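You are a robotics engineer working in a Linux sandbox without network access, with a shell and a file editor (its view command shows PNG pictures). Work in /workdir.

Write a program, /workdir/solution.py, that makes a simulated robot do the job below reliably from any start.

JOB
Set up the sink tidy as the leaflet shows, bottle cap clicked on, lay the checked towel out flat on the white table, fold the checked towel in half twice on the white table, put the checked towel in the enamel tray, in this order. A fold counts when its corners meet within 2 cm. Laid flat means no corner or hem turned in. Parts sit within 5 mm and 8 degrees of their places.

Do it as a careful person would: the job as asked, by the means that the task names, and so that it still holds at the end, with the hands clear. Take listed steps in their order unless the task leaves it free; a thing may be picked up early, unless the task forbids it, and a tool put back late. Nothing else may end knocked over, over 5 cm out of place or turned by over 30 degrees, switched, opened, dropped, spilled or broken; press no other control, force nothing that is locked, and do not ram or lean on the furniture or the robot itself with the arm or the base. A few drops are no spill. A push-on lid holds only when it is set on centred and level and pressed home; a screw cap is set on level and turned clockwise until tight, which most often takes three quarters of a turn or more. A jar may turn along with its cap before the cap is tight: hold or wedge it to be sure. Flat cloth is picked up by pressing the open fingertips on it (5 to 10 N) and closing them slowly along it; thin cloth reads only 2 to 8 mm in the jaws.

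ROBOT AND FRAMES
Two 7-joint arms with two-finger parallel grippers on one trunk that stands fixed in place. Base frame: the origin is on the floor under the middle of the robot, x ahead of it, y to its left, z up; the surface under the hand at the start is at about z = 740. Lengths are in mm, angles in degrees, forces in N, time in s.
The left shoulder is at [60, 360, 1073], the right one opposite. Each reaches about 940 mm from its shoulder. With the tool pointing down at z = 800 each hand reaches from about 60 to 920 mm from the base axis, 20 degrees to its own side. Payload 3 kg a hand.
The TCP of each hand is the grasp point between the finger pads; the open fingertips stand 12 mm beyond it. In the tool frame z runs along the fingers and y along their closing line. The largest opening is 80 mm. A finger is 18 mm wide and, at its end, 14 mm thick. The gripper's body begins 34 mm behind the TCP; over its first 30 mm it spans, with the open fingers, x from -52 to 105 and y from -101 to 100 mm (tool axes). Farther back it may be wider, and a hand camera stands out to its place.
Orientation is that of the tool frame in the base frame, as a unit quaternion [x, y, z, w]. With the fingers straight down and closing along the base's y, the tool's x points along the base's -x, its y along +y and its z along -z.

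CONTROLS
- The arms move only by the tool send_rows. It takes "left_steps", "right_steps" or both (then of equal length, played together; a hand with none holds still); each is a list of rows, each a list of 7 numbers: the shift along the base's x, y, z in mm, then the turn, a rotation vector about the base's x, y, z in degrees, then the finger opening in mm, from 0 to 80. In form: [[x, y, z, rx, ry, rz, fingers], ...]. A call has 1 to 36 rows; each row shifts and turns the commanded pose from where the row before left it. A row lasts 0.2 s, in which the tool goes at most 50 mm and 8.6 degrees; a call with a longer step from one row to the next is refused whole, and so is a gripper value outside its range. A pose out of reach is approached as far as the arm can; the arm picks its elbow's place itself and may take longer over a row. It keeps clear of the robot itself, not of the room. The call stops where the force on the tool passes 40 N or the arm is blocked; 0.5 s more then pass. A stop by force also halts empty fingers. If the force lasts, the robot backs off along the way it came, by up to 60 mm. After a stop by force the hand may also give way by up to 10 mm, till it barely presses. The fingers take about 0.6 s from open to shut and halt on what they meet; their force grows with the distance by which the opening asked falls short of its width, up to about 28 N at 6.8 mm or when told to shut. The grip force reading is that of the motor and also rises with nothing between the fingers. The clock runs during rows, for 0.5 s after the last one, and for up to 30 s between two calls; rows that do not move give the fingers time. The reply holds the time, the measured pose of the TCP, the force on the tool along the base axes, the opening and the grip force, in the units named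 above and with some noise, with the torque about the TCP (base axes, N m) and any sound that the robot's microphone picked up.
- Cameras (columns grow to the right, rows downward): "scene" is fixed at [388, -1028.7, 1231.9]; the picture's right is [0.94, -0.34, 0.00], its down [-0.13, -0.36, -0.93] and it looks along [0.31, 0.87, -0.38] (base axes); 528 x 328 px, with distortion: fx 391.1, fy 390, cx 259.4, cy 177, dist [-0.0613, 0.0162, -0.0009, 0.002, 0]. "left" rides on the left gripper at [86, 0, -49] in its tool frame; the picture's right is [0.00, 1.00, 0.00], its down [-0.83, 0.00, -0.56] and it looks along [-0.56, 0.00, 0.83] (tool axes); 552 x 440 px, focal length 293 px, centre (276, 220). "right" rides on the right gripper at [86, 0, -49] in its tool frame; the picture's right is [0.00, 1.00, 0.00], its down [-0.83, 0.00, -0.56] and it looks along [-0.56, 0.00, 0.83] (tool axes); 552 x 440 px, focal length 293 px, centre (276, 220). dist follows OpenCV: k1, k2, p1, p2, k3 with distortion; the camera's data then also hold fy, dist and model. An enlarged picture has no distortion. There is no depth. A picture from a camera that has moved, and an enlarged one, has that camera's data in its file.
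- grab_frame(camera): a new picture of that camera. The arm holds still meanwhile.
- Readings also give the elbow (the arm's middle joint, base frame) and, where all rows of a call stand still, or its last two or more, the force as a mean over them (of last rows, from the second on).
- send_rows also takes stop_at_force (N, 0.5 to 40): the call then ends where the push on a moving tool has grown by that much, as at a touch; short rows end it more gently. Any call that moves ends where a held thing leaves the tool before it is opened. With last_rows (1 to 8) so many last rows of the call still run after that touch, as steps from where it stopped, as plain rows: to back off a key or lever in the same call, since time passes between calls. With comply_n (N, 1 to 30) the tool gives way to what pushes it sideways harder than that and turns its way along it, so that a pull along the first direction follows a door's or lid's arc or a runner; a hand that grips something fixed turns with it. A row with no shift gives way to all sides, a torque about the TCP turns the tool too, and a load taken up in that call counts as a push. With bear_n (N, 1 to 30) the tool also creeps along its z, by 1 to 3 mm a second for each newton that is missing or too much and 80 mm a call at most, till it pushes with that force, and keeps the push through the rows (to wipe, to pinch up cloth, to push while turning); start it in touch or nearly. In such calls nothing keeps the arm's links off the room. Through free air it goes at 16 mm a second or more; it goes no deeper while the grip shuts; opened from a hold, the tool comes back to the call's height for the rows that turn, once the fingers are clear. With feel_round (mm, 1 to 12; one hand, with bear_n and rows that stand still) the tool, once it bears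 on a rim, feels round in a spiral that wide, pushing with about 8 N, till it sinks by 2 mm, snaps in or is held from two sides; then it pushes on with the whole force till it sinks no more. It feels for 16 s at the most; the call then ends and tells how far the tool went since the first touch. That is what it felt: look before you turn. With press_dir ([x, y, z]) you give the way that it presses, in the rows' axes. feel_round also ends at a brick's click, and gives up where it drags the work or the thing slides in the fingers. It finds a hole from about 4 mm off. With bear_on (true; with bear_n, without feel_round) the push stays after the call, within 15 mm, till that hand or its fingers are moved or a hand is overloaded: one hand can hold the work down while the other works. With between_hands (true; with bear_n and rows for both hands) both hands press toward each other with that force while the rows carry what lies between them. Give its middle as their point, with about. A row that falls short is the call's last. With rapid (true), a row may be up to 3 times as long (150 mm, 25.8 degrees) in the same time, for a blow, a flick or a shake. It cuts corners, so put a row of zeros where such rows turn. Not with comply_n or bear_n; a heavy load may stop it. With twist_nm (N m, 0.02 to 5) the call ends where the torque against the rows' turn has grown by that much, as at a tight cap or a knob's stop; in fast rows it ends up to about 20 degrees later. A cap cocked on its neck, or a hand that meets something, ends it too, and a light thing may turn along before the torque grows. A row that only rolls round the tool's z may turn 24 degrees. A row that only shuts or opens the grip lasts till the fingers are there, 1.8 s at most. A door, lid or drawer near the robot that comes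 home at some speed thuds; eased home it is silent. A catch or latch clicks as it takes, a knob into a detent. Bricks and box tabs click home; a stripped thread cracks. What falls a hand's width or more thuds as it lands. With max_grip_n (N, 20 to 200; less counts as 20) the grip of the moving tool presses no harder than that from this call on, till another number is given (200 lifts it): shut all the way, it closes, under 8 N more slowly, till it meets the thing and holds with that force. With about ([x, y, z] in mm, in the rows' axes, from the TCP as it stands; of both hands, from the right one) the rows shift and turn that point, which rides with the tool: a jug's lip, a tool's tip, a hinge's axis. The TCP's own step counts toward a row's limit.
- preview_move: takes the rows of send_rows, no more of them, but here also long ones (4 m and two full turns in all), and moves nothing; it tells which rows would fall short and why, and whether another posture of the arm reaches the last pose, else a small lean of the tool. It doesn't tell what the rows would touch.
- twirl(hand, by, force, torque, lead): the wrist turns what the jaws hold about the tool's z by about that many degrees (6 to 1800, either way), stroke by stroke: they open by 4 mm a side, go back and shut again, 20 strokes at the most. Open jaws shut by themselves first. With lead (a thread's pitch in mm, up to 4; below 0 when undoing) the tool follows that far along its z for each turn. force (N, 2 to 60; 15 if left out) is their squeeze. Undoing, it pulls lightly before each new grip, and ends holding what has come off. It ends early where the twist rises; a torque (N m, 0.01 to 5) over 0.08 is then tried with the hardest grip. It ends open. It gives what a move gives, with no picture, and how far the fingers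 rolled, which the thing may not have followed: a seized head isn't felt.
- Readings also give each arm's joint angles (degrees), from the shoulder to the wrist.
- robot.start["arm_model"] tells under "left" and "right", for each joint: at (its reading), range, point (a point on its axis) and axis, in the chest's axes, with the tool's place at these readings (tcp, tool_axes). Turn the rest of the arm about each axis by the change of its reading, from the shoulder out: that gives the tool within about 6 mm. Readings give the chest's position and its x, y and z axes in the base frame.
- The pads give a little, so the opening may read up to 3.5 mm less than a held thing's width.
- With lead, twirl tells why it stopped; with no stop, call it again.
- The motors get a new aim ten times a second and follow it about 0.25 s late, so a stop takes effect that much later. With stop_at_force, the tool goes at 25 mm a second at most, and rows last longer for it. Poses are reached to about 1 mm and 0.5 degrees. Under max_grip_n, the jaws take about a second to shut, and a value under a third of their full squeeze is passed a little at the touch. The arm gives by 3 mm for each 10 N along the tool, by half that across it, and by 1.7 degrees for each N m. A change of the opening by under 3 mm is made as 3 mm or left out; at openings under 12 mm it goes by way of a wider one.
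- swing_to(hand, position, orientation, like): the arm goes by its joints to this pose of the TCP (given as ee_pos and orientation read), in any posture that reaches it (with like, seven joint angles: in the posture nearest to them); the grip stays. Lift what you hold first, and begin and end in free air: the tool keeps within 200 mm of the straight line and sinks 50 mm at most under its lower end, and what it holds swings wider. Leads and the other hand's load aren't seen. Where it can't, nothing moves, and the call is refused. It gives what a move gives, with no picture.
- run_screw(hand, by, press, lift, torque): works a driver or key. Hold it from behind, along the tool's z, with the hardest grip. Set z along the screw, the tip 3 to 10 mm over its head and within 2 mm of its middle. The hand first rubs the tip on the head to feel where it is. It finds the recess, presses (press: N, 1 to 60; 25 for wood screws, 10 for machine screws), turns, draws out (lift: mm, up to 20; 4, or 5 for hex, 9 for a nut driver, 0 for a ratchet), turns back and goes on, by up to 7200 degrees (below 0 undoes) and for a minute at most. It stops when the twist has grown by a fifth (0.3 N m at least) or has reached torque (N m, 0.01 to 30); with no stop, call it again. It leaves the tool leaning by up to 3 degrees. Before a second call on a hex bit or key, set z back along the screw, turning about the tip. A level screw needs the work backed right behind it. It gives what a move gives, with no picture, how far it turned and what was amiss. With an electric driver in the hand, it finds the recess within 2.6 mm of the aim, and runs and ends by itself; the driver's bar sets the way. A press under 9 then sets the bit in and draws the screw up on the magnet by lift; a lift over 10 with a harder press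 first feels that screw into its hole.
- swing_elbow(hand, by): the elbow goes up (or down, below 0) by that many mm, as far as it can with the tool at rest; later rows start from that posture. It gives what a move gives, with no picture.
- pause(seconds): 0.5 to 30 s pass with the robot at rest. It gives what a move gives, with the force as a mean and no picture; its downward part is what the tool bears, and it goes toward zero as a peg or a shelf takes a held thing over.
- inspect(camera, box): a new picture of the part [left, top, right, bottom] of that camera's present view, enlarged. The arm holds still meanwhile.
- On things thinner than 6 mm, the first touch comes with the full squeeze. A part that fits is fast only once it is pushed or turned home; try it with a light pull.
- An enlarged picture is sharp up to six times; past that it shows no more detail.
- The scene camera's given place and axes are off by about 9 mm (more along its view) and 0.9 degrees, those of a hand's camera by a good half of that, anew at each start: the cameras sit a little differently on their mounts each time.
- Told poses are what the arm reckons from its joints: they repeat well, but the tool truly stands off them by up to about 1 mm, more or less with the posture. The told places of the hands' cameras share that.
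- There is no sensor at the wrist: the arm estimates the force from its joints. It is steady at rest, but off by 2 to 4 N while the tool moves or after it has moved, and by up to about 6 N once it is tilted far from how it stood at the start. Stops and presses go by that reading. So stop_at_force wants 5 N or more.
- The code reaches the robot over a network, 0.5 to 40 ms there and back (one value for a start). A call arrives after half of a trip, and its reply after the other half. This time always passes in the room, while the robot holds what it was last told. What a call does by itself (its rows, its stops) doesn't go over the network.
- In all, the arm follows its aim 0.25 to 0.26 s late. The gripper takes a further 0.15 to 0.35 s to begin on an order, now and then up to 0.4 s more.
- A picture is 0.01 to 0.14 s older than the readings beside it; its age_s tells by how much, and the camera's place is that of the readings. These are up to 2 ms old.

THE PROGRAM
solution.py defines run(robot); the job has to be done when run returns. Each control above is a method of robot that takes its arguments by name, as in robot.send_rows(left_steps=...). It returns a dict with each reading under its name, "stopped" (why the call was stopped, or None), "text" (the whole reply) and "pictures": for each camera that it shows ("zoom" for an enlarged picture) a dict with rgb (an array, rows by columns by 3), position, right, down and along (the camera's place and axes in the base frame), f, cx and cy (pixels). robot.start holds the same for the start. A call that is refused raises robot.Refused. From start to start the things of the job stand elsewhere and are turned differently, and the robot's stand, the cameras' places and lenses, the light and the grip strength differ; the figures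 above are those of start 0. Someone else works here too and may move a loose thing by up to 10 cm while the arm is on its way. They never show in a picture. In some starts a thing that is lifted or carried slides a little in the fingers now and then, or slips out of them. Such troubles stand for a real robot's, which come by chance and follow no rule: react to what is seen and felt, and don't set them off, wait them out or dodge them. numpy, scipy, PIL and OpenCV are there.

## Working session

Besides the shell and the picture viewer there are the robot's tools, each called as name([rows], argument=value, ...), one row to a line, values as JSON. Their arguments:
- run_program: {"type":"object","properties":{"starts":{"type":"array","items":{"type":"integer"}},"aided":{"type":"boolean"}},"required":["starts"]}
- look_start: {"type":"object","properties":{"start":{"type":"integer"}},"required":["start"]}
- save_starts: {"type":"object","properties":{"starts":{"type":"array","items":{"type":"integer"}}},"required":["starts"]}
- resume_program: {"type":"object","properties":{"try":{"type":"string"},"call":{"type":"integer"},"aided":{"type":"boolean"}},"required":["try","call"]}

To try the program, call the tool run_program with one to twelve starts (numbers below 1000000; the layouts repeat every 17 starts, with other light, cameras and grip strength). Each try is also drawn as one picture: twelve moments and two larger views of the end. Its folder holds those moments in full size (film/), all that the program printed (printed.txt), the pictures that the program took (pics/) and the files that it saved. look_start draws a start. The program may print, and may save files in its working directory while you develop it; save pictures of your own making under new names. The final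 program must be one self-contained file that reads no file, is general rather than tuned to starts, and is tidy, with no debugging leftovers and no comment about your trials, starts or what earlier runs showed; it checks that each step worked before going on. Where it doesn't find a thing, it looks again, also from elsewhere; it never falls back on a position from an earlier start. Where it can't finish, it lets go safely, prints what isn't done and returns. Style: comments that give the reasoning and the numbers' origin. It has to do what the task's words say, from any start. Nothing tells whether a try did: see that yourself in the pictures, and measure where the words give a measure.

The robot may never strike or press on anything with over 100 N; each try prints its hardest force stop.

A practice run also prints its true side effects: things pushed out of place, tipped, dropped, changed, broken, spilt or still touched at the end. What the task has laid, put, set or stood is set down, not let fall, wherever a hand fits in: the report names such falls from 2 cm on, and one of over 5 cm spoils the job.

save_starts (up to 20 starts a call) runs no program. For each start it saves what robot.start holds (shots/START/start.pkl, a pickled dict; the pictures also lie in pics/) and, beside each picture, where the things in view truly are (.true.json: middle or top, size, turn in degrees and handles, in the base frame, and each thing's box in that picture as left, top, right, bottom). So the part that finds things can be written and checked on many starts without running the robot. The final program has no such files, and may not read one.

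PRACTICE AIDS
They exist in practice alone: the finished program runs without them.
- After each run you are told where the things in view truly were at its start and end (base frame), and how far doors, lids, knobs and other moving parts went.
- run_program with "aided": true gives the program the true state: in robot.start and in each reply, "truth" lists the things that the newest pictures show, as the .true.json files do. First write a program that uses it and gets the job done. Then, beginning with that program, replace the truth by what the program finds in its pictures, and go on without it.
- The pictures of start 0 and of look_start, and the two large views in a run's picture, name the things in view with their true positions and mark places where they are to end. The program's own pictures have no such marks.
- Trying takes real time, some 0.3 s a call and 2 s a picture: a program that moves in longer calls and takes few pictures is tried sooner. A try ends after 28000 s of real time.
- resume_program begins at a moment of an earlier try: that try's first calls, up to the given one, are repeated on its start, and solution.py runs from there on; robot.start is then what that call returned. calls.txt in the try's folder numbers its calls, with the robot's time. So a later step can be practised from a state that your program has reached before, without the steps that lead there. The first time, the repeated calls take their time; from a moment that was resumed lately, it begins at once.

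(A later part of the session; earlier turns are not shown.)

```bash
cd /workdir && ls && wc -l src/*.py && cat src/g_towel.py
```

```text
__pycache__
dev
pics
runs
shots
solution.py
src
src_bak1
src_bak2
src_bak3
src_bak4
start0
tmp
    66 src/a_head.py
   175 src/b_rig.py
   143 src/c1_shapes.py
   164 src/c2_view.py
   216 src/c3_find.py
    70 src/c4_cloth.py
    72 src/d_plan.py
   185 src/e_room.py
   284 src/f_tidy.py
   490 src/g_towel.py
    22 src/h_run.py
    55 src/z_dbg.py
  1942 total
# ---- The towel ----

SIDES = (('left', 1), ('right', -1))
TOWEL_DEPTH, TOWEL_WIDTH = 354, 515  # as it lies flat
IN_TRAY = 7.5  # folded twice and on the tray's 4 mm floor, it lies as high as so many layers


class Slip(GiveUp):
    """The cloth was not caught, or left the fingers."""


def pair(middle, z, half, turn, step):
    """A leg that puts the hands on either side of a point, with their cameras outward."""
    out = half * heading(turn)
    return {'left': leaned('left', pose(middle + out, z, turn - 180)),
            'right': leaned('right', pose(middle - out, z, turn)), 'step': step}


def stacked(layers):
    """The height of the TCP at which the fingertips first touch so many layers of the cloth."""
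    return TABLE + 12.6 + 1.1 * layers


class Towel:
    """The work on the towel. It is spread with its long sides along the table's front edge, about a line y."""

    def __init__(self, room):
        self.room, self.rig = room, room.rig
        self.near = room.front + 30  # x of its near hem when it lies flat
        self.hem = max(room.front + 45, 380)  # after the first fold; nearer than 380 the arms meet
        self.line = self.clear_line()
        self.cloth = None
        self.stripes = None  # where the pattern begins at the corner that comes to lie on top
        self.tray_home = room.things['tray'].copy()

    def clear_line(self):
        """The rightmost line at which the hands, at the towel's right end, stay clear of the tidy and the leaflet."""
        for line in range(80, 400, 10):
            poses = [leaned('right', pose((x, line - 245), 765, 90)) for x in self.near + np.linspace(30, 335, 13)]
            poses += [pose((self.hem + 84, line - 255), 762, 90, -15), pose((self.hem + 84, line - 215), 770, 0)]
            if clearance(poses, hand_points(60), self.room.others('tray')).min() > 20:
                break
        return line

    def overview(self, middle, size=(TOWEL_DEPTH, TOWEL_WIDTH), layers=1):
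        """Looks at the towel from above, and again at a wider field if a part of it was out of the picture."""
        self.rig.grip.update(left=80.0, right=80.0)
        low, high = middle - np.divide(size, 2), middle + np.divide(size, 2)
        for _ in range(3):
            goal = overlook('left', grid(*zip(low, high), [TABLE]), -180)
            self.room.travel({'right': self.room.park['right'], 'left': goal})
            self.cloth = Cloth(self.room.look('left'), 1 + 1.4 * layers)
            report(self)  #D
            if not self.cloth.area:
                low, high = low - 60, high + 60
            elif self.cloth.whole:
                break
            else:
                low, high = self.cloth.outline.min(axis=0) - 35, self.cloth.outline.max(axis=0) + 35
        if not self.cloth.area:
            raise GiveUp('the towel is not to be seen')
        return self.cloth

    def hover(self, spots, opening, **waiting):
        """Brings hands over their spots; a hand without one is parked, or waits where it is told."""
        self.rig.grip.update({hand: float(opening) for hand in spots})
        goals = {hand: leaned(hand, at_height(at, 880)) for hand, at in spots.items()}
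        self.room.travel({**self.room.park, **waiting, **goals})
        if any(np.abs(self.rig.aim[h] - g).max() > 12 for h, g in goals.items()): log('   HOVER missed')  #D

    def bear(self, spots, force, layers=1):
        """Lowers the fingertips onto the cloth and presses. The arm gives 1 mm for each 3.3 N and stands within 1 mm
        of where it is told, so the force reading, which is no better, only decides on the last 2 mm."""
        rig = self.rig
        above = lambda z, step: {**{hand: at_height(at, z) for hand, at in spots.items()}, 'step': step}
        rig.move(above(815, 45), above(785, 15), above(stacked(layers) + 12, 8))
        zero = {hand: rig.force(hand)[2] for hand in spots}
        first = stacked(layers) - force / 3.3 + 0.6
        if rig.move(above(stacked(layers) + 2, 5), above(first, 2)):
            rig.move(above(first + 1, 2))
        felt = [[round(float(rig.force(h)[2] - zero[h]), 1) for h in spots]]  #D
        for _ in range(3):
            weak = [hand for hand in spots if rig.force(hand)[2] - zero[hand] < 0.75 * force]
            if weak:
                rig.shift(weak, (0, 0, -1.1))
                felt.append([round(float(rig.force(h)[2] - zero[h]), 1) for h in spots])  #D
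        log('   bear', force, felt, [round(float(rig.aim[h][2]), 1) for h in spots])  #D

    def rise(self, hands, first=(0, 0, 0)):
        """Leaves the cloth, slowly at first so that it does not come along."""
        rig = self.rig
        rig.move(rig.shifted(hands, first, 8), rig.shifted(hands, np.add(first, (0, 0, 30)), 15),
                 rig.shifted(hands, np.add(first, (0, 0, 130))))

    def holds(self, hands):
        return all(0.9 < self.rig.width(hand) < 24 for hand in hands)  # thin cloth reads 2 mm at least

    def carry(self, *legs):
        """Goes to the end of the way even after a stop, for cloth that is let go halfway may slide off the table.
        Tells whether the hands still hold it."""
        hands = [hand for hand in HANDS if hand in legs[0]]
        for _ in range(4):
            if not self.rig.move(*legs):
                break
            nearest = np.argmin([np.linalg.norm((leg[hands[0]] - self.rig.aim[hands[0]])[:3]) for leg in legs])
            legs = legs[nearest + 1:] or legs[-1:]
        return self.holds(hands)

    def pinch(self, spots, opening, force):
        """Both hands pinch up an edge. One that comes up empty tries again a little farther in."""
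        rig = self.rig
        self.hover(spots, opening)
        for attempt in range(3):
            self.bear(spots, force + 2 * attempt)
            rig.jaws(list(spots), 0, max_grip_n=20)
            rig.shift(list(spots), (0, 0, 20), 10, max_grip_n=200)
            log('   held', [rig.width(h) for h in HANDS])  #D
            spots = {hand: at + np.r_[5 * unit(self.cloth.middle - at[:2]), 0, 0, 0, 0]
                     for hand, at in spots.items() if not self.holds([hand])}
            if not spots:
                return
            rig.jaws(list(spots), opening)
        raise Slip('the towel could not be pinched up')

    def drag(self, strokes, force=4.5):
        """Shut fingertips press on the cloth and slide it; strokes gives each hand's start, way and best yaw."""
        starts, ends = {}, {}
        for hand, (start, way, yaw) in strokes.items():
            def merit(turn):
                poses = np.array([leaned(hand, pose(xy, stacked(0), yaw + turn)) for xy in (start, start + way)])
                clear = clearance(poses, hand_points(0), self.room.things).min()
                return min(clear, 15) - abs(turn) / 30 - 99 * sum(not in_reach(hand, at) for at in poses)

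            yaw += max(range(-90, 91, 15), key=merit)
            poses = [leaned(hand, pose(xy, stacked(0), yaw)) for xy in (start, start + way)]
            lean = max(poses, key=lambda at: np.abs(at[4:]).sum())  # a lean that changed would change the push
            starts[hand], ends[hand] = (np.r_[at[:4], lean[4:]] for at in poses)
        self.hover(starts, 0)
        self.bear(starts, force)
        self.rig.move({**{hand: at_height(ends[hand], self.rig.aim[hand][2]) for hand in starts}, 'step': 12})
        self.rise(list(starts))

    def corner_spots(self, back=26):
        """Pinches on the short sides, so far back from the far corners, that close along those sides."""
        spots = {}
        for hand, side in SIDES:
            corner = self.cloth.corner(1, side)
            along = self.cloth.side_from(corner, -self.cloth.ahead)
            yaw = wrap(bearing(along) + side * 90, -side * 90)
            spots[hand] = pose(self.cloth.spot_along(corner + back * along, -heading(yaw), 40), stacked(0), yaw)
        return spots

    def draw_near(self):
        """Pulls the towel along its pleats until upright fingers reach its far corners, clear of the things."""
        cloth, spots = self.cloth, self.corner_spots()

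        def fits(way):
            moved = {hand: at - np.r_[way * cloth.ahead, 0, 0, 0, 0] for hand, at in spots.items()}
            return (all(in_reach(hand, at + np.r_[6, np.zeros(5)]) for hand, at in moved.items())
                    and clearance(list(moved.values()), hand_points(40), self.room.things).min() > 12)

        way = next((way for way in range(0, 200, 10) if fits(way)), 200)
        if not way:
            return
        way += 10
        hem = (cloth.corner(-1, 1) + cloth.corner(-1, -1)) / 2
        spot = hem + max(60, self.near + way - hem[0]) * cloth.ahead
        at = lambda xy, z, step: {'right': leaned('right', pose(xy, z, cloth.turn)), 'step': step}
        self.hover({'right': at(spot, 760, 0)['right']}, 70)
        self.rig.move(at(spot, 810, 45), at(spot, 761, 13))
        self.rig.jaws(['right'], 0, max_grip_n=20)
        self.rig.move(at(spot - way * cloth.ahead, 766, 15))
        self.rig.jaws(['right'], 60, max_grip_n=200)
        self.rise(['right'])
        self.overview(cloth.middle - way * cloth.ahead, cloth.size + 50)

    def draw_out(self):
        """Pulls the far left corner sideways out of the pleats, so that a pinch there takes one layer only."""
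        cloth = self.cloth
        corner = cloth.corner(1, 1)
        if np.linalg.norm(corner - cloth.corner(1, -1)) < 280:
            way = 95 * heading(max(cloth.turn, 0) + 98)
            self.drag({'left': (corner - 12 * cloth.ahead - 6 * cloth.left, way, cloth.turn - 90)}, 5)
            self.overview(cloth.middle + way / 2, cloth.size + [50, 140])

    def spread(self):
        """Lifts the towel by its far corners, pulls it taut, and draws it up over the table's front edge."""
        rig = self.rig
        spots = self.corner_spots()
        self.pinch(spots, 40, 7)
        half = max(170, np.linalg.norm(spots['left'][:2] - spots['right'][:2]) / 2 - 10)
        both = lambda x, z, step: pair(np.array([x, self.line]), z, half, 90, step)
        rig.move(rig.shifted(HANDS, (-20, 0, 50), 20), both(560, 1120, 30))
        half = max(210, half - 10)
        rig.move(both(560, 1120, 12), stop_at_force=10)
        pulls = []
        while half < 244 and not (pulls and pulls[-1] > min(pulls) + 2.2):
            half = min(half + 6, 244)
            rig.move(both(560, 1120, 6))
            pulls.append((rig.force('right')[1] - rig.force('left')[1]) / 2)
        log('   stretch', half, np.round(pulls, 1).tolist())  #D
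        half -= 3
        edge, end = self.room.front - 10, self.near + TOWEL_DEPTH - 21
        # The far hem hangs from the fingers; they come down backward, so that it trails and is not turned under.
        # Should a corner slip, the towel is laid down all the same, and the look at it calls for another round.
        self.carry(both(edge, 1110, 25), both(edge, 1030, 20), both(end - 100, 835, 22), both(end + 5, 808, 15),
                   both(end - 20, 769, 8))
        rig.jaws(HANDS, 70, max_grip_n=20)
        self.rise(HANDS)
        self.overview(np.array([self.near + 190, self.line]), (390, 540))

    def smooth(self):
        """Slides the towel toward the robot until its near hem hangs over the edge, and back. What is turned under
        clings to the table and rolls out behind."""
        cloth = self.cloth
        way = min(cloth.corner(-1, side)[0] for _, side in SIDES) - self.room.front + 55
        self.drag({hand: (cloth.spot_along(cloth.corner(-1, side) + 85 * cloth.ahead, side * cloth.left, 20, 16),
                          -way * cloth.ahead + 5 * side * cloth.left, -side * 90) for hand, side in SIDES})
        cloth = self.overview(cloth.middle - [way - 30, 0], (330, 540))
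        far = self.near + TOWEL_DEPTH
        self.drag({hand: (cloth.corner(1, side) - 13 * cloth.ahead - 14 * side * cloth.left,
                          np.array([far - cloth.corner(1, side)[0], 8 * side]), 0) for hand, side in SIDES})
        self.overview(np.array([self.near + TOWEL_DEPTH / 2, cloth.middle[1]]))

    def lies_flat(self):
        """A corner or hem that is turned in shortens a side by 30 mm or more; a wrinkle hides some of the 96 checks."""
        cloth = self.cloth
        corners = np.array([cloth.corner(*signs) for signs in ((-1, -1), (1, -1), (1, 1), (-1, 1))])
        sides = np.linalg.norm(corners - np.roll(corners, -1, axis=0), axis=1)
        log('   flat?', sides.round().tolist(), cloth.checks, cloth.area)  #D
        return (np.abs(sides + 4 - [TOWEL_DEPTH, TOWEL_WIDTH] * 2).max() < 9 and cloth.checks >= 92
                and cloth.area > 0.95 * TOWEL_DEPTH * TOWEL_WIDTH)

    def lay_flat(self):
        for _ in range(5):
            try:
                self.draw_near()
                self.draw_out()
                self.spread()
            except Slip:
                self.start_anew()
                continue
            for _ in range(2 if self.cloth.area > 0.7 * TOWEL_DEPTH * TOWEL_WIDTH else 0):
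                self.smooth()
                if self.lies_flat():
                    return
        raise GiveUp('the towel does not lie flat')

    def start_anew(self, layers=1):
        self.room.withdraw()
        self.overview(self.cloth.middle, self.cloth.size + 120, layers)

    def fold_first(self):
        """Lifted by the middles of its short sides, the towel hangs in two equal halves. It is wiped over the table's
        front edge, which presses them together, and laid down with the fold on the far side."""
        cloth, rig = self.cloth, self.rig
        self.stripes = cloth.stripes_from(1, 1)
        ends = {hand: (cloth.corner(1, side) + cloth.corner(-1, side)) / 2 for hand, side in SIDES}
        across = unit(ends['left'] - ends['right'])
        ends = {hand: cloth.spot_along(ends[hand], side * across, 50) for hand, side in SIDES}
        middle, turn = (ends['left'] + ends['right']) / 2, bearing(across)
        half = np.linalg.norm(ends['left'] - middle)
        self.pinch({hand: pair(middle, stacked(0), half, turn, 0)[hand] for hand in HANDS}, 50, 9)
        both = lambda x, z, step: pair(np.array([x, self.line]), z, half, 90, step)
        front = self.room.front
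        if not self.carry(pair(middle, 830, half, turn, 15), pair(middle, 950, half, turn, 20)):
            raise Slip('the towel left the fingers')
        self.carry(both(front - 20, 950, 20))
        self.carry(both(front - 20, 880, 15), both(front + 85, 850, 15), both(self.hem + 115, 790, 15),
                   both(self.hem + 155, 768, 8), both(self.hem + 155, 763, 4))
        rig.jaws(HANDS, 24)
        self.rise(HANDS, (18, 0, 4))
        self.overview(np.array([self.hem + 88, self.line]), (200, 530), 2)

    def is_folded(self, times):
        """Gathered ends stand up and widen the outline by 10 to 20 mm; corners that miss each other add to that."""
        over = self.cloth.size - [TOWEL_DEPTH / 2, TOWEL_WIDTH / times]
        log('   size', times, over.round())  #D
        return -22 < over.min() and over.max() < 32

    def strip(self):
        """Of the folded towel: the middle of its right end, the directions away and to the left, and its length."""
        cloth = self.cloth
        hems = [cloth.corner(-1, side) for side in (-1, 1)]
        left = unit(hems[1] - hems[0])
        ahead = np.array([left[1], -left[0]])
        ends = [hem + 84 * ahead for hem in hems]
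        ends = [end + cloth.edge(end, side * left) * side * left for end, side in zip(ends, (-1, 1))]
        return ends[0], ahead, left, (ends[1] - ends[0]) @ left

    def fold_second(self):
        """The left hand carries the strip's left end over to the right one. The inner finger pins both layers while
        the outer one gathers them. How much that takes in varies, so the strip is first drawn taut: what its right
        end then lags behind the hand is slack that the pinch has missed."""
        rig, room = self.rig, self.room
        start, ahead, left, length = self.strip()
        log('   strip', start, round(bearing(ahead), 1), length)  #D
        flap, draw, lane = 50, 36, -8

        def at(s, z, step, aside=lane):
            return {'left': leaned('left', pose(start + s * left + aside * ahead, z, bearing(ahead))), 'step': step}

        def right_end():
            cloth = Cloth(room.look('right'), 4)
            end = [cloth.edge(start + 15 * left + a * ahead, -left) for a in (-50, -25, 0, 25, 50)]
            hem = [cloth.edge(start + s * left - 88 * ahead, -ahead) for s in (55, 65, 75)]
            return np.array([np.mean(end), np.mean(hem)])

        spot = {'left': at(length - flap / 2 + 4, stacked(0), 0)['left'] - np.r_[np.zeros(5), 2]}
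        watch = viewpoint('right', np.r_[start + 30 * left, TABLE], 330, bearing(left), (0, 12, -12), room.things)
        self.hover(spot, flap + 8, right=watch)
        before = right_end()
        self.bear(spot, 10)
        rig.jaws_one_sided('left', 0, -left, 6)
        w = [rig.width('left')]  #D
        # A thick pinch is a loose roll, which opens to its full length. A thinner one is crimped, and stays shorter.
        crimp = 2 if rig.width('left') < 11 else -2
        first = length - flap + draw
        if not self.carry(at(length - flap + 4, 766, 7), at(first, 766, 8)):
            raise Slip('the end of the towel could not be pinched up')
        moved, aside = before - right_end()
        w.append(rig.width('left'))  #D
        room.travel({'right': room.park['right']})
        last = moved + flap - (draw - moved) + 1 - crimp
        # The fold rolls along under a hand that is this high; lower, it drags the strip, higher, it leaves slack.
        top = 140
        way = [(first - 4, 0.3 * top, 15), (first - 0.2 * top, 0.7 * top, 20), (first - 0.6 * top, top, 24),
               (last + 150, top, 24), (last + 20, 32, 20), (last, 16, 10)]
        self.carry(*[at(s, 752 + up, step, lane + (aside - 4) * (first - s) / (first - last)) for s, up, step in way])
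        w.append(rig.width('left'))  #D
        rig.jaws_one_sided('left', 30, left, 10)
        rig.shift(['left'], (0, 0, 130), 30)
        rel(self, f"{w} slack {draw - moved:.0f} aside {aside:.0f} opened"); print('w', w[-1], end=' ')  #D
        start = start + moved * left + aside * ahead
        self.stroke(start, ahead, left)
        self.overview(start + 128 * left, (230, 320), 4)

    def stroke(self, start, ahead, left):
        """The gathered end may be left lying backward. While the left hand pins the fold, the right one brushes it
        over with fingers just above the cloth, and then wipes toward the corners."""
        rig = self.rig

        def over(s, aside, z, step):  # tipped outward, the hands can come within 138 mm of each other
            return {'right': pose(start + s * left + aside * ahead, z, bearing(left), -15 * np.clip(s / 100, 0, 1)),
                    'step': step}

        pin = {'left': pose(start + 232 * left, stacked(0), bearing(left) - 180, -15)}
        self.hover({**pin, 'right': over(20, 0, 0, 0)['right']}, 70)
        self.bear(pin, 10, 4)
        for first, last, z in ((0, 0, 760), (20, 35, 760), (-20, -35, 760), (5, -35, 757.5)):
            rig.move(over(100, first, 795, 30), over(100, first, 766, 15), over(100, first, z, 5),
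                     over(0, last, z, 10), over(-8, last, 800, 15))
        self.rise(HANDS)

    def even_out(self, layers):
        """The top layer runs round the outside of the last fold and may end short of the others, which its pattern
        shows. It is then pinched up near its corner, so lightly that the layers under it stay, and drawn out. Fingers
        that open while they still press iron the pinch out again."""
        rig, opening = self.rig, 56
        for worst in (13, 17):
            cloth = self.cloth
            lag = wrap(cloth.stripes_from(-1, -1) - self.stripes + 1, 19, cloth.REPEAT)
            log('   lag', round(lag, 1))  #D
            if lag < worst:
                return
            spot = cloth.corner(-1, -1) + 50 * cloth.ahead + (lag + 14) * cloth.left

            def at(out, z, step=4):
                return {'left': leaned('left', pose(spot - out * cloth.left, z, cloth.turn - 90)), 'step': step}

            above = {'left': at(0, stacked(layers))['left']}
            self.hover(above, opening)
            self.bear(above, 4.5, layers)
            z = rig.aim['left'][2]
            rig.jaws(['left'], 0, max_grip_n=20)
            log('   top', rig.width('left'))  #D
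            if 0.9 < rig.width('left') < 9:  # a thicker pinch has all the layers
                self.carry(at(0, z + 8), at(lag - 3, z + 8), at(lag - 3, z - 1))
            rig.open_slowly('left', opening)
            self.rise(['left'])
            self.overview(cloth.middle, (230, 320), layers)

    def slide_tray(self, *places):
        """The left hand takes the tray by the middle of its leading long rim and draws it through the places, that
        rim a little raised so that it cannot catch in the gap between the tables."""
        rig, room = self.rig, self.room

        def grip(place, z, step):
            return {'left': leaned('left', pose(place[:2] + 116 * heading(place[3] + side), z, place[3] + turn)),
                    'step': step}

        def seen():
            if room.confirm('tray', [room.look('left')]):
                return True
            room.find('tray', room.things['tray'][:2])
            return False

        for _ in range(4):
            tray = room.things['tray']
            tray[3] = wrap(tray[3], places[-1][3], 180)
            side = 0 if (places[-1] - tray)[:2] @ heading(tray[3]) > 0 else 180
            halfway = (tray + places[-1]) / 2
            turn = wrap(halfway[3] + 90, middle_yaw('left', halfway), 180) - halfway[3]
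            self.hover({'left': grip(tray, 767, 0)['left']}, 24)
            if not seen():
                continue
            tray = room.things['tray']
            if not rig.move(grip(tray, 800, 45), grip(tray, 767, 17)):
                rig.jaws(['left'], 0, max_grip_n=200)
                log('   rim', rig.width('left'))  #D
                way = [grip(place, 772, 22) for place in places]
                if self.holds(['left']) and not rig.move(grip(tray, 772, 5), *way):
                    rig.move(grip(places[-1], 767, 5))
                    room.things['tray'] = places[-1].copy()
                rig.jaws(['left'], 24)
            rig.shift(['left'], (0, 0, 130))
            seen()
            tray_truth(self)  #D
            miss = room.things['tray'] - places[-1]
            if np.linalg.norm(miss[:2]) < 10 and abs(wrap(miss[3], 0, 180)) < 5:
                return
            places = places[-1:]
        raise GiveUp('the tray cannot be slid')

    def make_room(self):
        """The tray is slid aside if it stands where the flat towel is to lie."""
        tray = self.room.things['tray']
        right = to_base(tray, grid([-116, 116], [-158, 158], [0]))[:, 1].min()
        if right < self.line + 290:
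            self.slide_tray(tray + np.r_[0, self.line + 295 - right, 0, 0, 0, 0])

    def load(self):
        """Lifted high, the layers would fan apart. So the tray is brought alongside, and the towel is taken by its
        last fold and drawn in low over the rim."""
        rig = self.rig
        ahead, left = self.cloth.ahead, self.cloth.left

        def fold():
            near = self.cloth.middle + TOWEL_WIDTH / 4 * left
            return near + self.cloth.edge(near, left) * left

        turn = wrap(bearing(ahead), self.tray_home[3], 180)
        self.slide_tray(*[np.r_[fold() + (gap + 158) * left, TABLE, turn, 0, 0] for gap in (90, 55)])
        tray = self.room.things['tray']
        at = lambda xy, z, step: {'left': leaned('left', pose(xy, z, bearing(ahead))), 'step': step}
        # The less is gathered, the less the layers shift; more is taken only if the fold does not stay in the jaws.
        for inner in (16, 18, 21, 25, 30):
            hold, opening = fold() - inner * left, inner + 14
            spot = {'left': at(hold + opening / 2 * left, stacked(0), 0)['left'] - np.r_[np.zeros(5), 2]}
            self.hover(spot, opening)
            self.bear(spot, 8, 2)
            rig.jaws_one_sided('left', 0, -left, 6)
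            log('   tube', inner, rig.width('left'))  #D
            if self.carry(at(hold + 5 * left, 790, 10)):
                break
            self.start_anew(4)
        else:
            raise GiveUp('the folded towel cannot be picked up')
        end = tray[:2] + (TOWEL_WIDTH / 4 - inner + 10) * left
        self.carry(at(hold + 25 * left, 806, 10), at(end - 60 * left, 806, 16), at(end, 776, 10))
        log('   dragged', rig.width('left'))  #D
        rig.jaws(['left'], 30)
        self.rise(['left'], (*(12 * left), 4))
        self.overview(tray[:2], (270, 360), IN_TRAY)

    def fold_twice(self):
        """Each round goes on from what the last look has shown."""
        for _ in range(6):
            try:
                if self.is_folded(1):
                    self.fold_second()
                    if self.is_folded(2):
                        return self.even_out(4)
                elif self.lies_flat():
                    self.fold_first()
                else:
                    self.lay_flat()
            except Slip:
                self.start_anew()
        raise GiveUp('the folds did not come out')

    def put_in_tray(self):
        self.load()
        self.even_out(IN_TRAY)
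        self.slide_tray(self.tray_home)
        tray = self.room.things['tray']
        outline = self.overview(tray[:2], (330, 400), IN_TRAY).outline
        log('   in tray', np.abs(to_own(tray, np.c_[outline, np.zeros(len(outline))])).max(axis=0)[:2].round())  #D
        if distance_to('tray', tray, np.c_[outline, np.full(len(outline), TABLE + 10)]).max() > 8:
            raise GiveUp('the towel is not all in the tray')
```

```bash
cd /workdir && for s in 80 83 84; do echo == $s; tail -n 60 runs/065_start$s/log.txt | cut -c1-220; done
```

```text
== 80
   cloth 68247 25 True [353. 228.] -25 [[449, 53], [748, -75], [820, 125], [522, 264]]
   bear 5 [[2.4], [4.8]] [751.7]
  [242] towel draw_out [[447, 47, 741], [748, -78, 741], [809, 221, 741], [519, 257, 741]] 782.0 0.45 sides [326, 305, 292, 222] spread 406 w 80.0 80.0
   cloth 76573 25 True [348. 303.] -14 [[451, 48], [748, -75], [808, 220], [525, 267]]
   bear 7 [[5.2, 4.0], [7.9, 5.7]] [751.1, 751.1]
   held [1.8, 2.5]
   stretch 244 [-0.6, -0.4, -0.8, -0.8, 0.8, 3.8]
  [286] towel spread [[435, -188, 741], [717, -172, 741], [711, 325, 741], [422, 322, 741]] 776.0 0.85 sides [282, 497, 289, 510] spread 583 w 79.9 80.0
   cloth 149446 71 True [313. 527.] 1 [[437, -185], [716, -170], [723, 341], [426, 321]]
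   bear 4.5 [[3.6, 3.8]] [752.9, 752.9]
  [307] towel smooth [[341, -190, 701], [662, -172, 741], [644, 335, 741], [344, 322, 687]] 748.0 0.91 sides [324, 507, 305, 512] spread 607 w 79.6 79.9
   cloth 154391 84 False [308. 530.] 0 [[355, -189], [661, -170], [642, 334], [369, 331]]
  [309] towel smooth [[341, -190, 701], [662, -172, 741], [644, 335, 741], [344, 322, 687]] 748.0 0.91 sides [324, 507, 305, 512] spread 607 w 79.6 79.9
   cloth 157343 84 True [314. 532.] 0 [[350, -186], [660, -170], [629, 336], [353, 326]]
   bear 4.5 [[0.4, 4.5], [1.6, 4.3], [3.9, 4.1]] [750.7, 752.9]
  [337] towel smooth [[384, -168, 741], [739, -178, 741], [755, 337, 741], [404, 343, 741]] 745.0 1.0 sides [355, 515, 351, 511] spread 627 w 79.6 79.8
   cloth 181624 96 True [362. 527.] -3 [[387, -164], [738, -176], [754, 337], [409, 343]]
   flat? [351.0, 513.0, 345.0, 507.0] 96 181624
   size 1 [185.  12.]
   flat? [351.0, 513.0, 345.0, 507.0] 96 181624
   bear 9 [[4.8, 3.6], [5.7, 6.2], [7.5, 8.2]] [749.4, 749.4]
   held [2.4, 2.4]
  [376] towel fold_first [[397, -190, 743], [395, -187, 741], [401, 330, 742], [398, 325, 743]] 756.0 0.52 sides [4, 517, 6, 515] spread 520 w 80.0 79.7
   cloth 91751 48 True [188. 532.] -1 [[398, -188], [570, -180], [576, 342], [404, 331]]
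   size 1 [11. 17.]
   strip [ 482.05218688 -183.97136747] -0.7 516.0346809221904
   bear 10 [[7.1], [10.0]] [750.2]
   rel [5.8, 5.8, 5.8] slack 1 aside -2 opened [[30, 503, 3], [25, 491, 12]]
   bear 10 [[5.9], [8.9]] [753.5]
  [448] towel fold_second [[386, -151, 743], [384, -147, 741], [370, -131, 741], [386, -168, 744]] 763.0 0.28 sides [5, 21, 40, 17] spread 40 w 79.8 79.7
   cloth 48572 24 True [193. 276.] -1 [[388, -166], [542, -171], [554, 85], [388, 108]]
   size 2 [16. 19.]
   lag 32.3
   bear 4.5 [[4.3]] [756.2]
   top 2.8
  [489] towel even_out [[393, -156, 743], [391, -152, 741], [373, -169, 741], [393, -179, 742]] 763.0 0.28 sides [5, 25, 22, 23] spread 27 w 80.0 79.7
   cloth 48927 24 True [195. 273.] 0 [[377, -165], [548, -186], [553, 80], [382, 87]]
   lag 4.9
   confirm tray [-5.0, 1.6, -0.1] 1.0 0.42
   rim 2.9
   confirm tray [-1.3, 4.3, -0.1] 0.95 0.47
   tray [472.0, 304.0, 740.0, 0.0, 0.0, 0.0] [470.0, 303.0, 740.0, 360.0, 0.0, 0.0]
   bear 8 [[3.3], [5.8], [8.4]] [750.8]
   tube 16 6.1
   dragged 2.0
  [540] towel load [[405, 196, 746], [403, 196, 745], [376, 193, 745], [404, 168, 746]] 769.0 0.3 sides [2, 27, 38, 28] spread 38 w 79.6 79.7
   cloth 50198 28 True [202. 271.] 1 [[408, 171], [562, 175], [557, 441], [376, 436]]
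   lag 17.7
   bear 4.5 [[4.6]] [760.1]
   top 2.6
  [563] towel even_out [[399, 183, 746], [398, 184, 745], [376, 170, 745], [399, 154, 745]] 769.0 0.29 sides [2, 26, 28, 29] spread 30 w 79.8 79.7
   cloth 48633 24 True [200. 274.] 1 [[390, 165], [557, 158], [552, 427], [369, 409]]
   lag 8.5
   confirm tray [-0.1, 2.8, 0.2] 0.78 0.24
   rim 2.9
   confirm tray [-1.8, 1.6, -0.0] 0.98 0.18
   tray [603.0, 430.0, 740.0, -72.0, 0.0, 0.0] [600.0, 432.0, 740.0, 288.0, 0.0, 0.0]
  [579] towel put_in_tray [[461, 460, 746], [463, 462, 745], [442, 479, 745], [434, 452, 745]] 769.0 0.3 sides [3, 27, 28, 28] spread 31 w 79.7 79.7
   cloth 49547 24 True [271. 204.] 17 [[485, 306], [730, 384], [685, 556], [444, 463]]
   in tray [102. 150.]
== 83
   cloth 88871 27 False [357. 300.] 24 [[453, -55], [743, 77], [636, 326], [355, 195]]
  [257] towel draw_out [[453, -44, 741], [753, 76, 741], [637, 330, 742], [371, 171, 741]] 781.0 0.5 sides [323, 279, 310, 230] spread 417 w 79.7 80.0
   cloth 88606 27 True [358. 300.] 25 [[452, -54], [750, 75], [635, 326], [356, 196]]
   bear 7 [[3.7, 4.2], [5.8, 6.4]] [751.1, 751.1]
   held [2.1, 2.3]
   stretch 244 [2.3, 1.7, 1.1, 1.1, 3.0, 5.6]
  [301] towel spread [[442, -182, 741], [721, -157, 751], [733, 330, 743], [433, 327, 741]] 773.0 0.83 sides [280, 487, 300, 509] spread 589 w 79.7 80.0
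   cloth 148851 70 True [310. 531.] 0 [[443, -182], [722, -162], [718, 351], [435, 324]]
   bear 4.5 [[2.2, 4.1], [5.0, 4.7]] [751.8, 752.9]
  [323] towel smooth [[342, -185, 697], [659, -168, 741], [650, 339, 745], [345, 329, 688]] 746.0 0.92 sides [320, 507, 310, 514] spread 610 w 80.0 80.0
   cloth 155266 84 False [307. 530.] 0 [[354, -186], [657, -168], [650, 338], [370, 334]]
  [326] towel smooth [[342, -185, 697], [659, -168, 741], [650, 339, 745], [345, 329, 688]] 746.0 0.92 sides [320, 507, 310, 514] spread 610 w 80.0 80.0
   cloth 157040 84 True [313. 529.] 0 [[350, -182], [657, -167], [650, 337], [353, 331]]
   bear 4.5 [[0.5, 1.2], [1.2, 3.0], [3.8, 4.9]] [750.7, 750.7]
  [354] towel smooth [[385, -179, 741], [740, -174, 741], [739, 341, 745], [386, 334, 741]] 745.0 1.0 sides [355, 515, 353, 513] spread 629 w 79.8 79.7
   cloth 181742 96 True [364. 525.] 0 [[387, -178], [739, -173], [739, 340], [390, 332]]
   flat? [352.0, 513.0, 349.0, 510.0] 96 181742
   size 1 [187.  10.]
   flat? [352.0, 513.0, 349.0, 510.0] 96 181742
   bear 9 [[4.3, 3.5], [8.5, 5.4], [6.2, 8.0], [10.0, 7.8]] [749.4, 749.4]
   held [2.3, 2.6]
  [393] towel fold_first [[404, -188, 742], [402, -183, 741], [400, 334, 741], [399, 329, 742]] 756.0 0.52 sides [5, 517, 5, 517] spread 522 w 80.0 80.0
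   cloth 91748 46 True [189. 532.] 0 [[405, -188], [578, -176], [576, 345], [401, 331]]
   size 1 [12. 17.]
   strip [ 488.95897082 -182.35276888] 0.4 516.0154140292946
   bear 10 [[10.1]] [751.3]
   rel [4.4, 3.9, 3.9] slack 5 aside 1 opened [[23, 507, 0], [19, 502, 25]]
   bear 10 [[7.8]] [754.6]
  [468] towel fold_second [[401, -156, 742], [399, -151, 741], [401, -142, 749], [401, -158, 746]] 759.0 0.26 sides [5, 12, 16, 4] spread 16 w 80.0 80.0
   cloth 45608 24 True [183. 265.] 1 [[403, -158], [571, -152], [559, 96], [390, 104]]
   size 2 [6. 8.]
   lag 19.9
   bear 4.5 [[2.3], [3.5]] [755.1]
   top 2.6
  [504] towel even_out [[399, -156, 742], [397, -150, 741], [400, -158, 748], [398, -159, 745]] 762.0 0.27 sides [6, 11, 4, 4] spread 11 w 80.0 80.0
   cloth 42962 23 True [181. 258.] 2 [[400, -158], [568, -156], [562, 83], [388, 90]]
   lag 3.5
   confirm tray [-3.4, -4.6, -1.5] 0.83 0.26
   rim 2.9
   STOP stopped in row 2 (left hand): the force on the tool passed its limit at 40 N (the readings [[352.0, 301.0, 769.0, -88.0, 4.0, -14.0]]
   confirm tray [1.4, -7.0, 1.3] 1.0 0.57
   tray [467.0, 302.0, 740.0, -177.0, 0.0, 0.0] [469.0, 299.0, 740.0, 183.0, 0.0, 0.0]
   bear 8 [[3.7], [8.6]] [751.9]
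   tube 16 2.3
   dragged 2.2
  [554] towel load [[415, 176, 746], [413, 179, 745], [401, 197, 753], [415, 179, 750]] 767.0 0.27 sides [4, 23, 23, 5] spread 26 w 80.0 80.0
   cloth 46650 23 True [191. 261.] 6 [[417, 178], [586, 203], [558, 441], [379, 432]]
   lag 22.0
   bear 4.5 [[2.2], [3.1], [5.2]] [757.9]
   top 2.9
  [589] towel even_out [[417, 165, 746], [415, 167, 745], [405, 175, 764], [417, 167, 748]] 772.0 0.27 sides [3, 23, 22, 3] spread 24 w 80.0 80.0
   cloth 46549 19 True [197. 256.] 6 [[395, 167], [587, 195], [556, 431], [373, 412]]
   lag 4.8
   confirm tray [-3.7, 2.3, -0.2] 1.0 -0.1
   rim 2.9
   confirm tray [-0.1, -1.7, 0.1] 0.92 0.05
   tray [682.0, 452.0, 740.0, -88.0, 0.0, 0.0] [684.0, 451.0, 740.0, 92.0, 0.0, 0.0]
  [610] towel put_in_tray [[820, 400, 746], [818, 398, 745], [810, 389, 764], [818, 400, 748]] 770.0 0.27 sides [3, 22, 21, 3] spread 23 w 79.7 80.0
   cloth 45576 24 True [253. 193.] 5 [[570, 365], [812, 388], [795, 569], [566, 533]]
   in tray [115. 134.]
== 84
   cloth 75287 22 True [356. 244.] 12 [[395, -69], [708, 13], [651, 228], [322, 150]]
   bear 5 [[6.0]] [752.8]
  [248] towel draw_out [[395, -71, 741], [709, 12, 741], [611, 312, 741], [321, 130, 741]] 779.0 0.53 sides [325, 316, 342, 214] spread 440 w 79.9 79.9
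   cloth 91100 38 True [353. 330.] 19 [[392, -67], [709, 15], [611, 320], [313, 146]]
   bear 7 [[7.7, 5.1], [7.7, 6.9]] [752.2, 751.1]
   STOP stopped in row 3 (left hand): the held thing left the tool; the commanded pose is now the  [[595.0, 296.0, 771.0, -63.0, -0.0, -1.0], [681.0, 12.0, 770.0, 116.0, -0.0, 0.0]]
   held [0.0, 2.4]
   bear 9 [[9.0]] [751.6]
   held [2.4, 2.4]
   stretch 222 [11.6, 19.6]
  [301] towel spread [[378, -122, 741], [705, -94, 741], [669, 348, 741], [383, 387, 741]] 775.0 0.86 sides [328, 443, 289, 509] spread 579 w 79.9 79.9
   cloth 152394 78 True [330. 514.] 1 [[381, -120], [705, -92], [677, 345], [386, 384]]
   bear 4.5 [[11.4, 2.5], [11.6, 4.2]] [752.9, 751.8]
  [324] towel smooth [[294, -125, 687], [597, -120, 741], [603, 384, 750], [291, 384, 694]] 750.0 0.9 sides [308, 504, 317, 509] spread 599 w 79.9 79.9
   cloth 150673 84 True [307. 522.] 0 [[318, -125], [597, -118], [604, 387], [325, 388]]
   bear 4.5 [[4.9, 0.3], [4.9, 2.6], [4.9, 5.1]] [752.9, 750.7]
  [353] towel smooth [[335, -131, 741], [689, -126, 741], [687, 390, 745], [334, 380, 741]] 745.0 1.0 sides [354, 516, 353, 511] spread 629 w 79.7 79.9
   cloth 181554 96 True [362. 527.] -1 [[338, -129], [688, -125], [687, 391], [339, 379]]
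   flat? [350.0, 516.0, 348.0, 508.0] 96 181554
   size 1 [185.  12.]
   flat? [350.0, 516.0, 348.0, 508.0] 96 181554
   bear 9 [[8.1, 3.9], [7.2, 5.7], [6.9, 7.4]] [751.6, 749.4]
   held [2.4, 2.4]
  [391] towel fold_first [[384, -162, 743], [384, -157, 741], [378, 360, 741], [377, 354, 746]] 756.0 0.53 sides [5, 517, 8, 516] spread 522 w 79.9 79.7
   cloth 90980 47 True [187. 531.] 1 [[387, -162], [559, -148], [552, 371], [378, 355]]
   size 1 [10. 16.]
   strip [ 470.88284218 -154.53884804] 1.0 517.0783306231272
   bear 10 [[6.7], [9.9]] [750.2]
   rel [6.5, 4.6, 4.6] slack 15 aside 0 opened [[10, 500, 3], [5, 509, 17]]
   bear 10 [[9.9]] [754.6]
  [461] towel fold_second [[382, -143, 743], [382, -138, 741], [385, -136, 756], [383, -142, 747]] 762.0 0.26 sides [5, 15, 11, 4] spread 15 w 79.9 79.7
   cloth 43736 24 True [184. 256.] 2 [[384, -141], [552, -137], [546, 109], [365, 105]]
   size 2 [ 7. -1.]
   lag 6.0
   confirm tray [-0.3, 0.5, 0.3] 1.0 0.17
   rim 2.7
   confirm tray [-3.3, 1.8, 0.3] 0.81 0.5
   tray [447.0, 328.0, 740.0, -177.0, 0.0, 0.0] [446.0, 327.0, 740.0, 183.0, 0.0, 0.0]
   bear 8 [[6.0]] [753.0]
   tube 16 7.3
   dragged 2.2
  [508] towel load [[363, 206, 747], [361, 212, 745], [355, 233, 758], [365, 208, 751]] 768.0 0.26 sides [7, 25, 28, 5] spread 30 w 79.9 79.7
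   cloth 45911 23 True [185. 260.] 1 [[366, 208], [536, 221], [528, 462], [351, 464]]
   lag 26.4
   bear 4.5 [[4.6]] [760.1]
   top 13.5
  [529] towel even_out [[361, 205, 747], [359, 212, 745], [357, 230, 755], [362, 208, 748]] 767.0 0.27 sides [8, 21, 24, 3] spread 27 w 79.9 79.7
   cloth 45487 22 True [186. 266.] 0 [[366, 208], [535, 220], [531, 455], [350, 457]]
   lag 21.2
   bear 4.5 [[3.7]] [760.1]
   top 11.6
  [550] towel even_out [[355, 205, 747], [353, 212, 745], [354, 229, 755], [360, 210, 748]] 767.0 0.27 sides [8, 20, 21, 7] spread 25 w 79.9 79.7
   cloth 45064 22 True [185. 270.] -1 [[359, 209], [529, 214], [532, 450], [355, 462]]
   confirm tray [1.6, 3.5, 0.8] 0.92 0.31
   rim 2.7
   confirm tray [-1.5, -1.5, -0.1] 0.98 0.43
   tray [506.0, 396.0, 740.0, -101.0, 0.0, 0.0] [508.0, 394.0, 740.0, 259.0, 0.0, 0.0]
  [572] towel put_in_tray [[607, 276, 747], [600, 276, 745], [584, 281, 755], [604, 283, 748]] 767.0 0.27 sides [7, 20, 21, 8] spread 25 w 79.7 79.7
   cloth 44176 21 True [263. 183.] -16 [[359, 339], [606, 279], [641, 446], [415, 495]]
   in tray [ 97. 137.]
```

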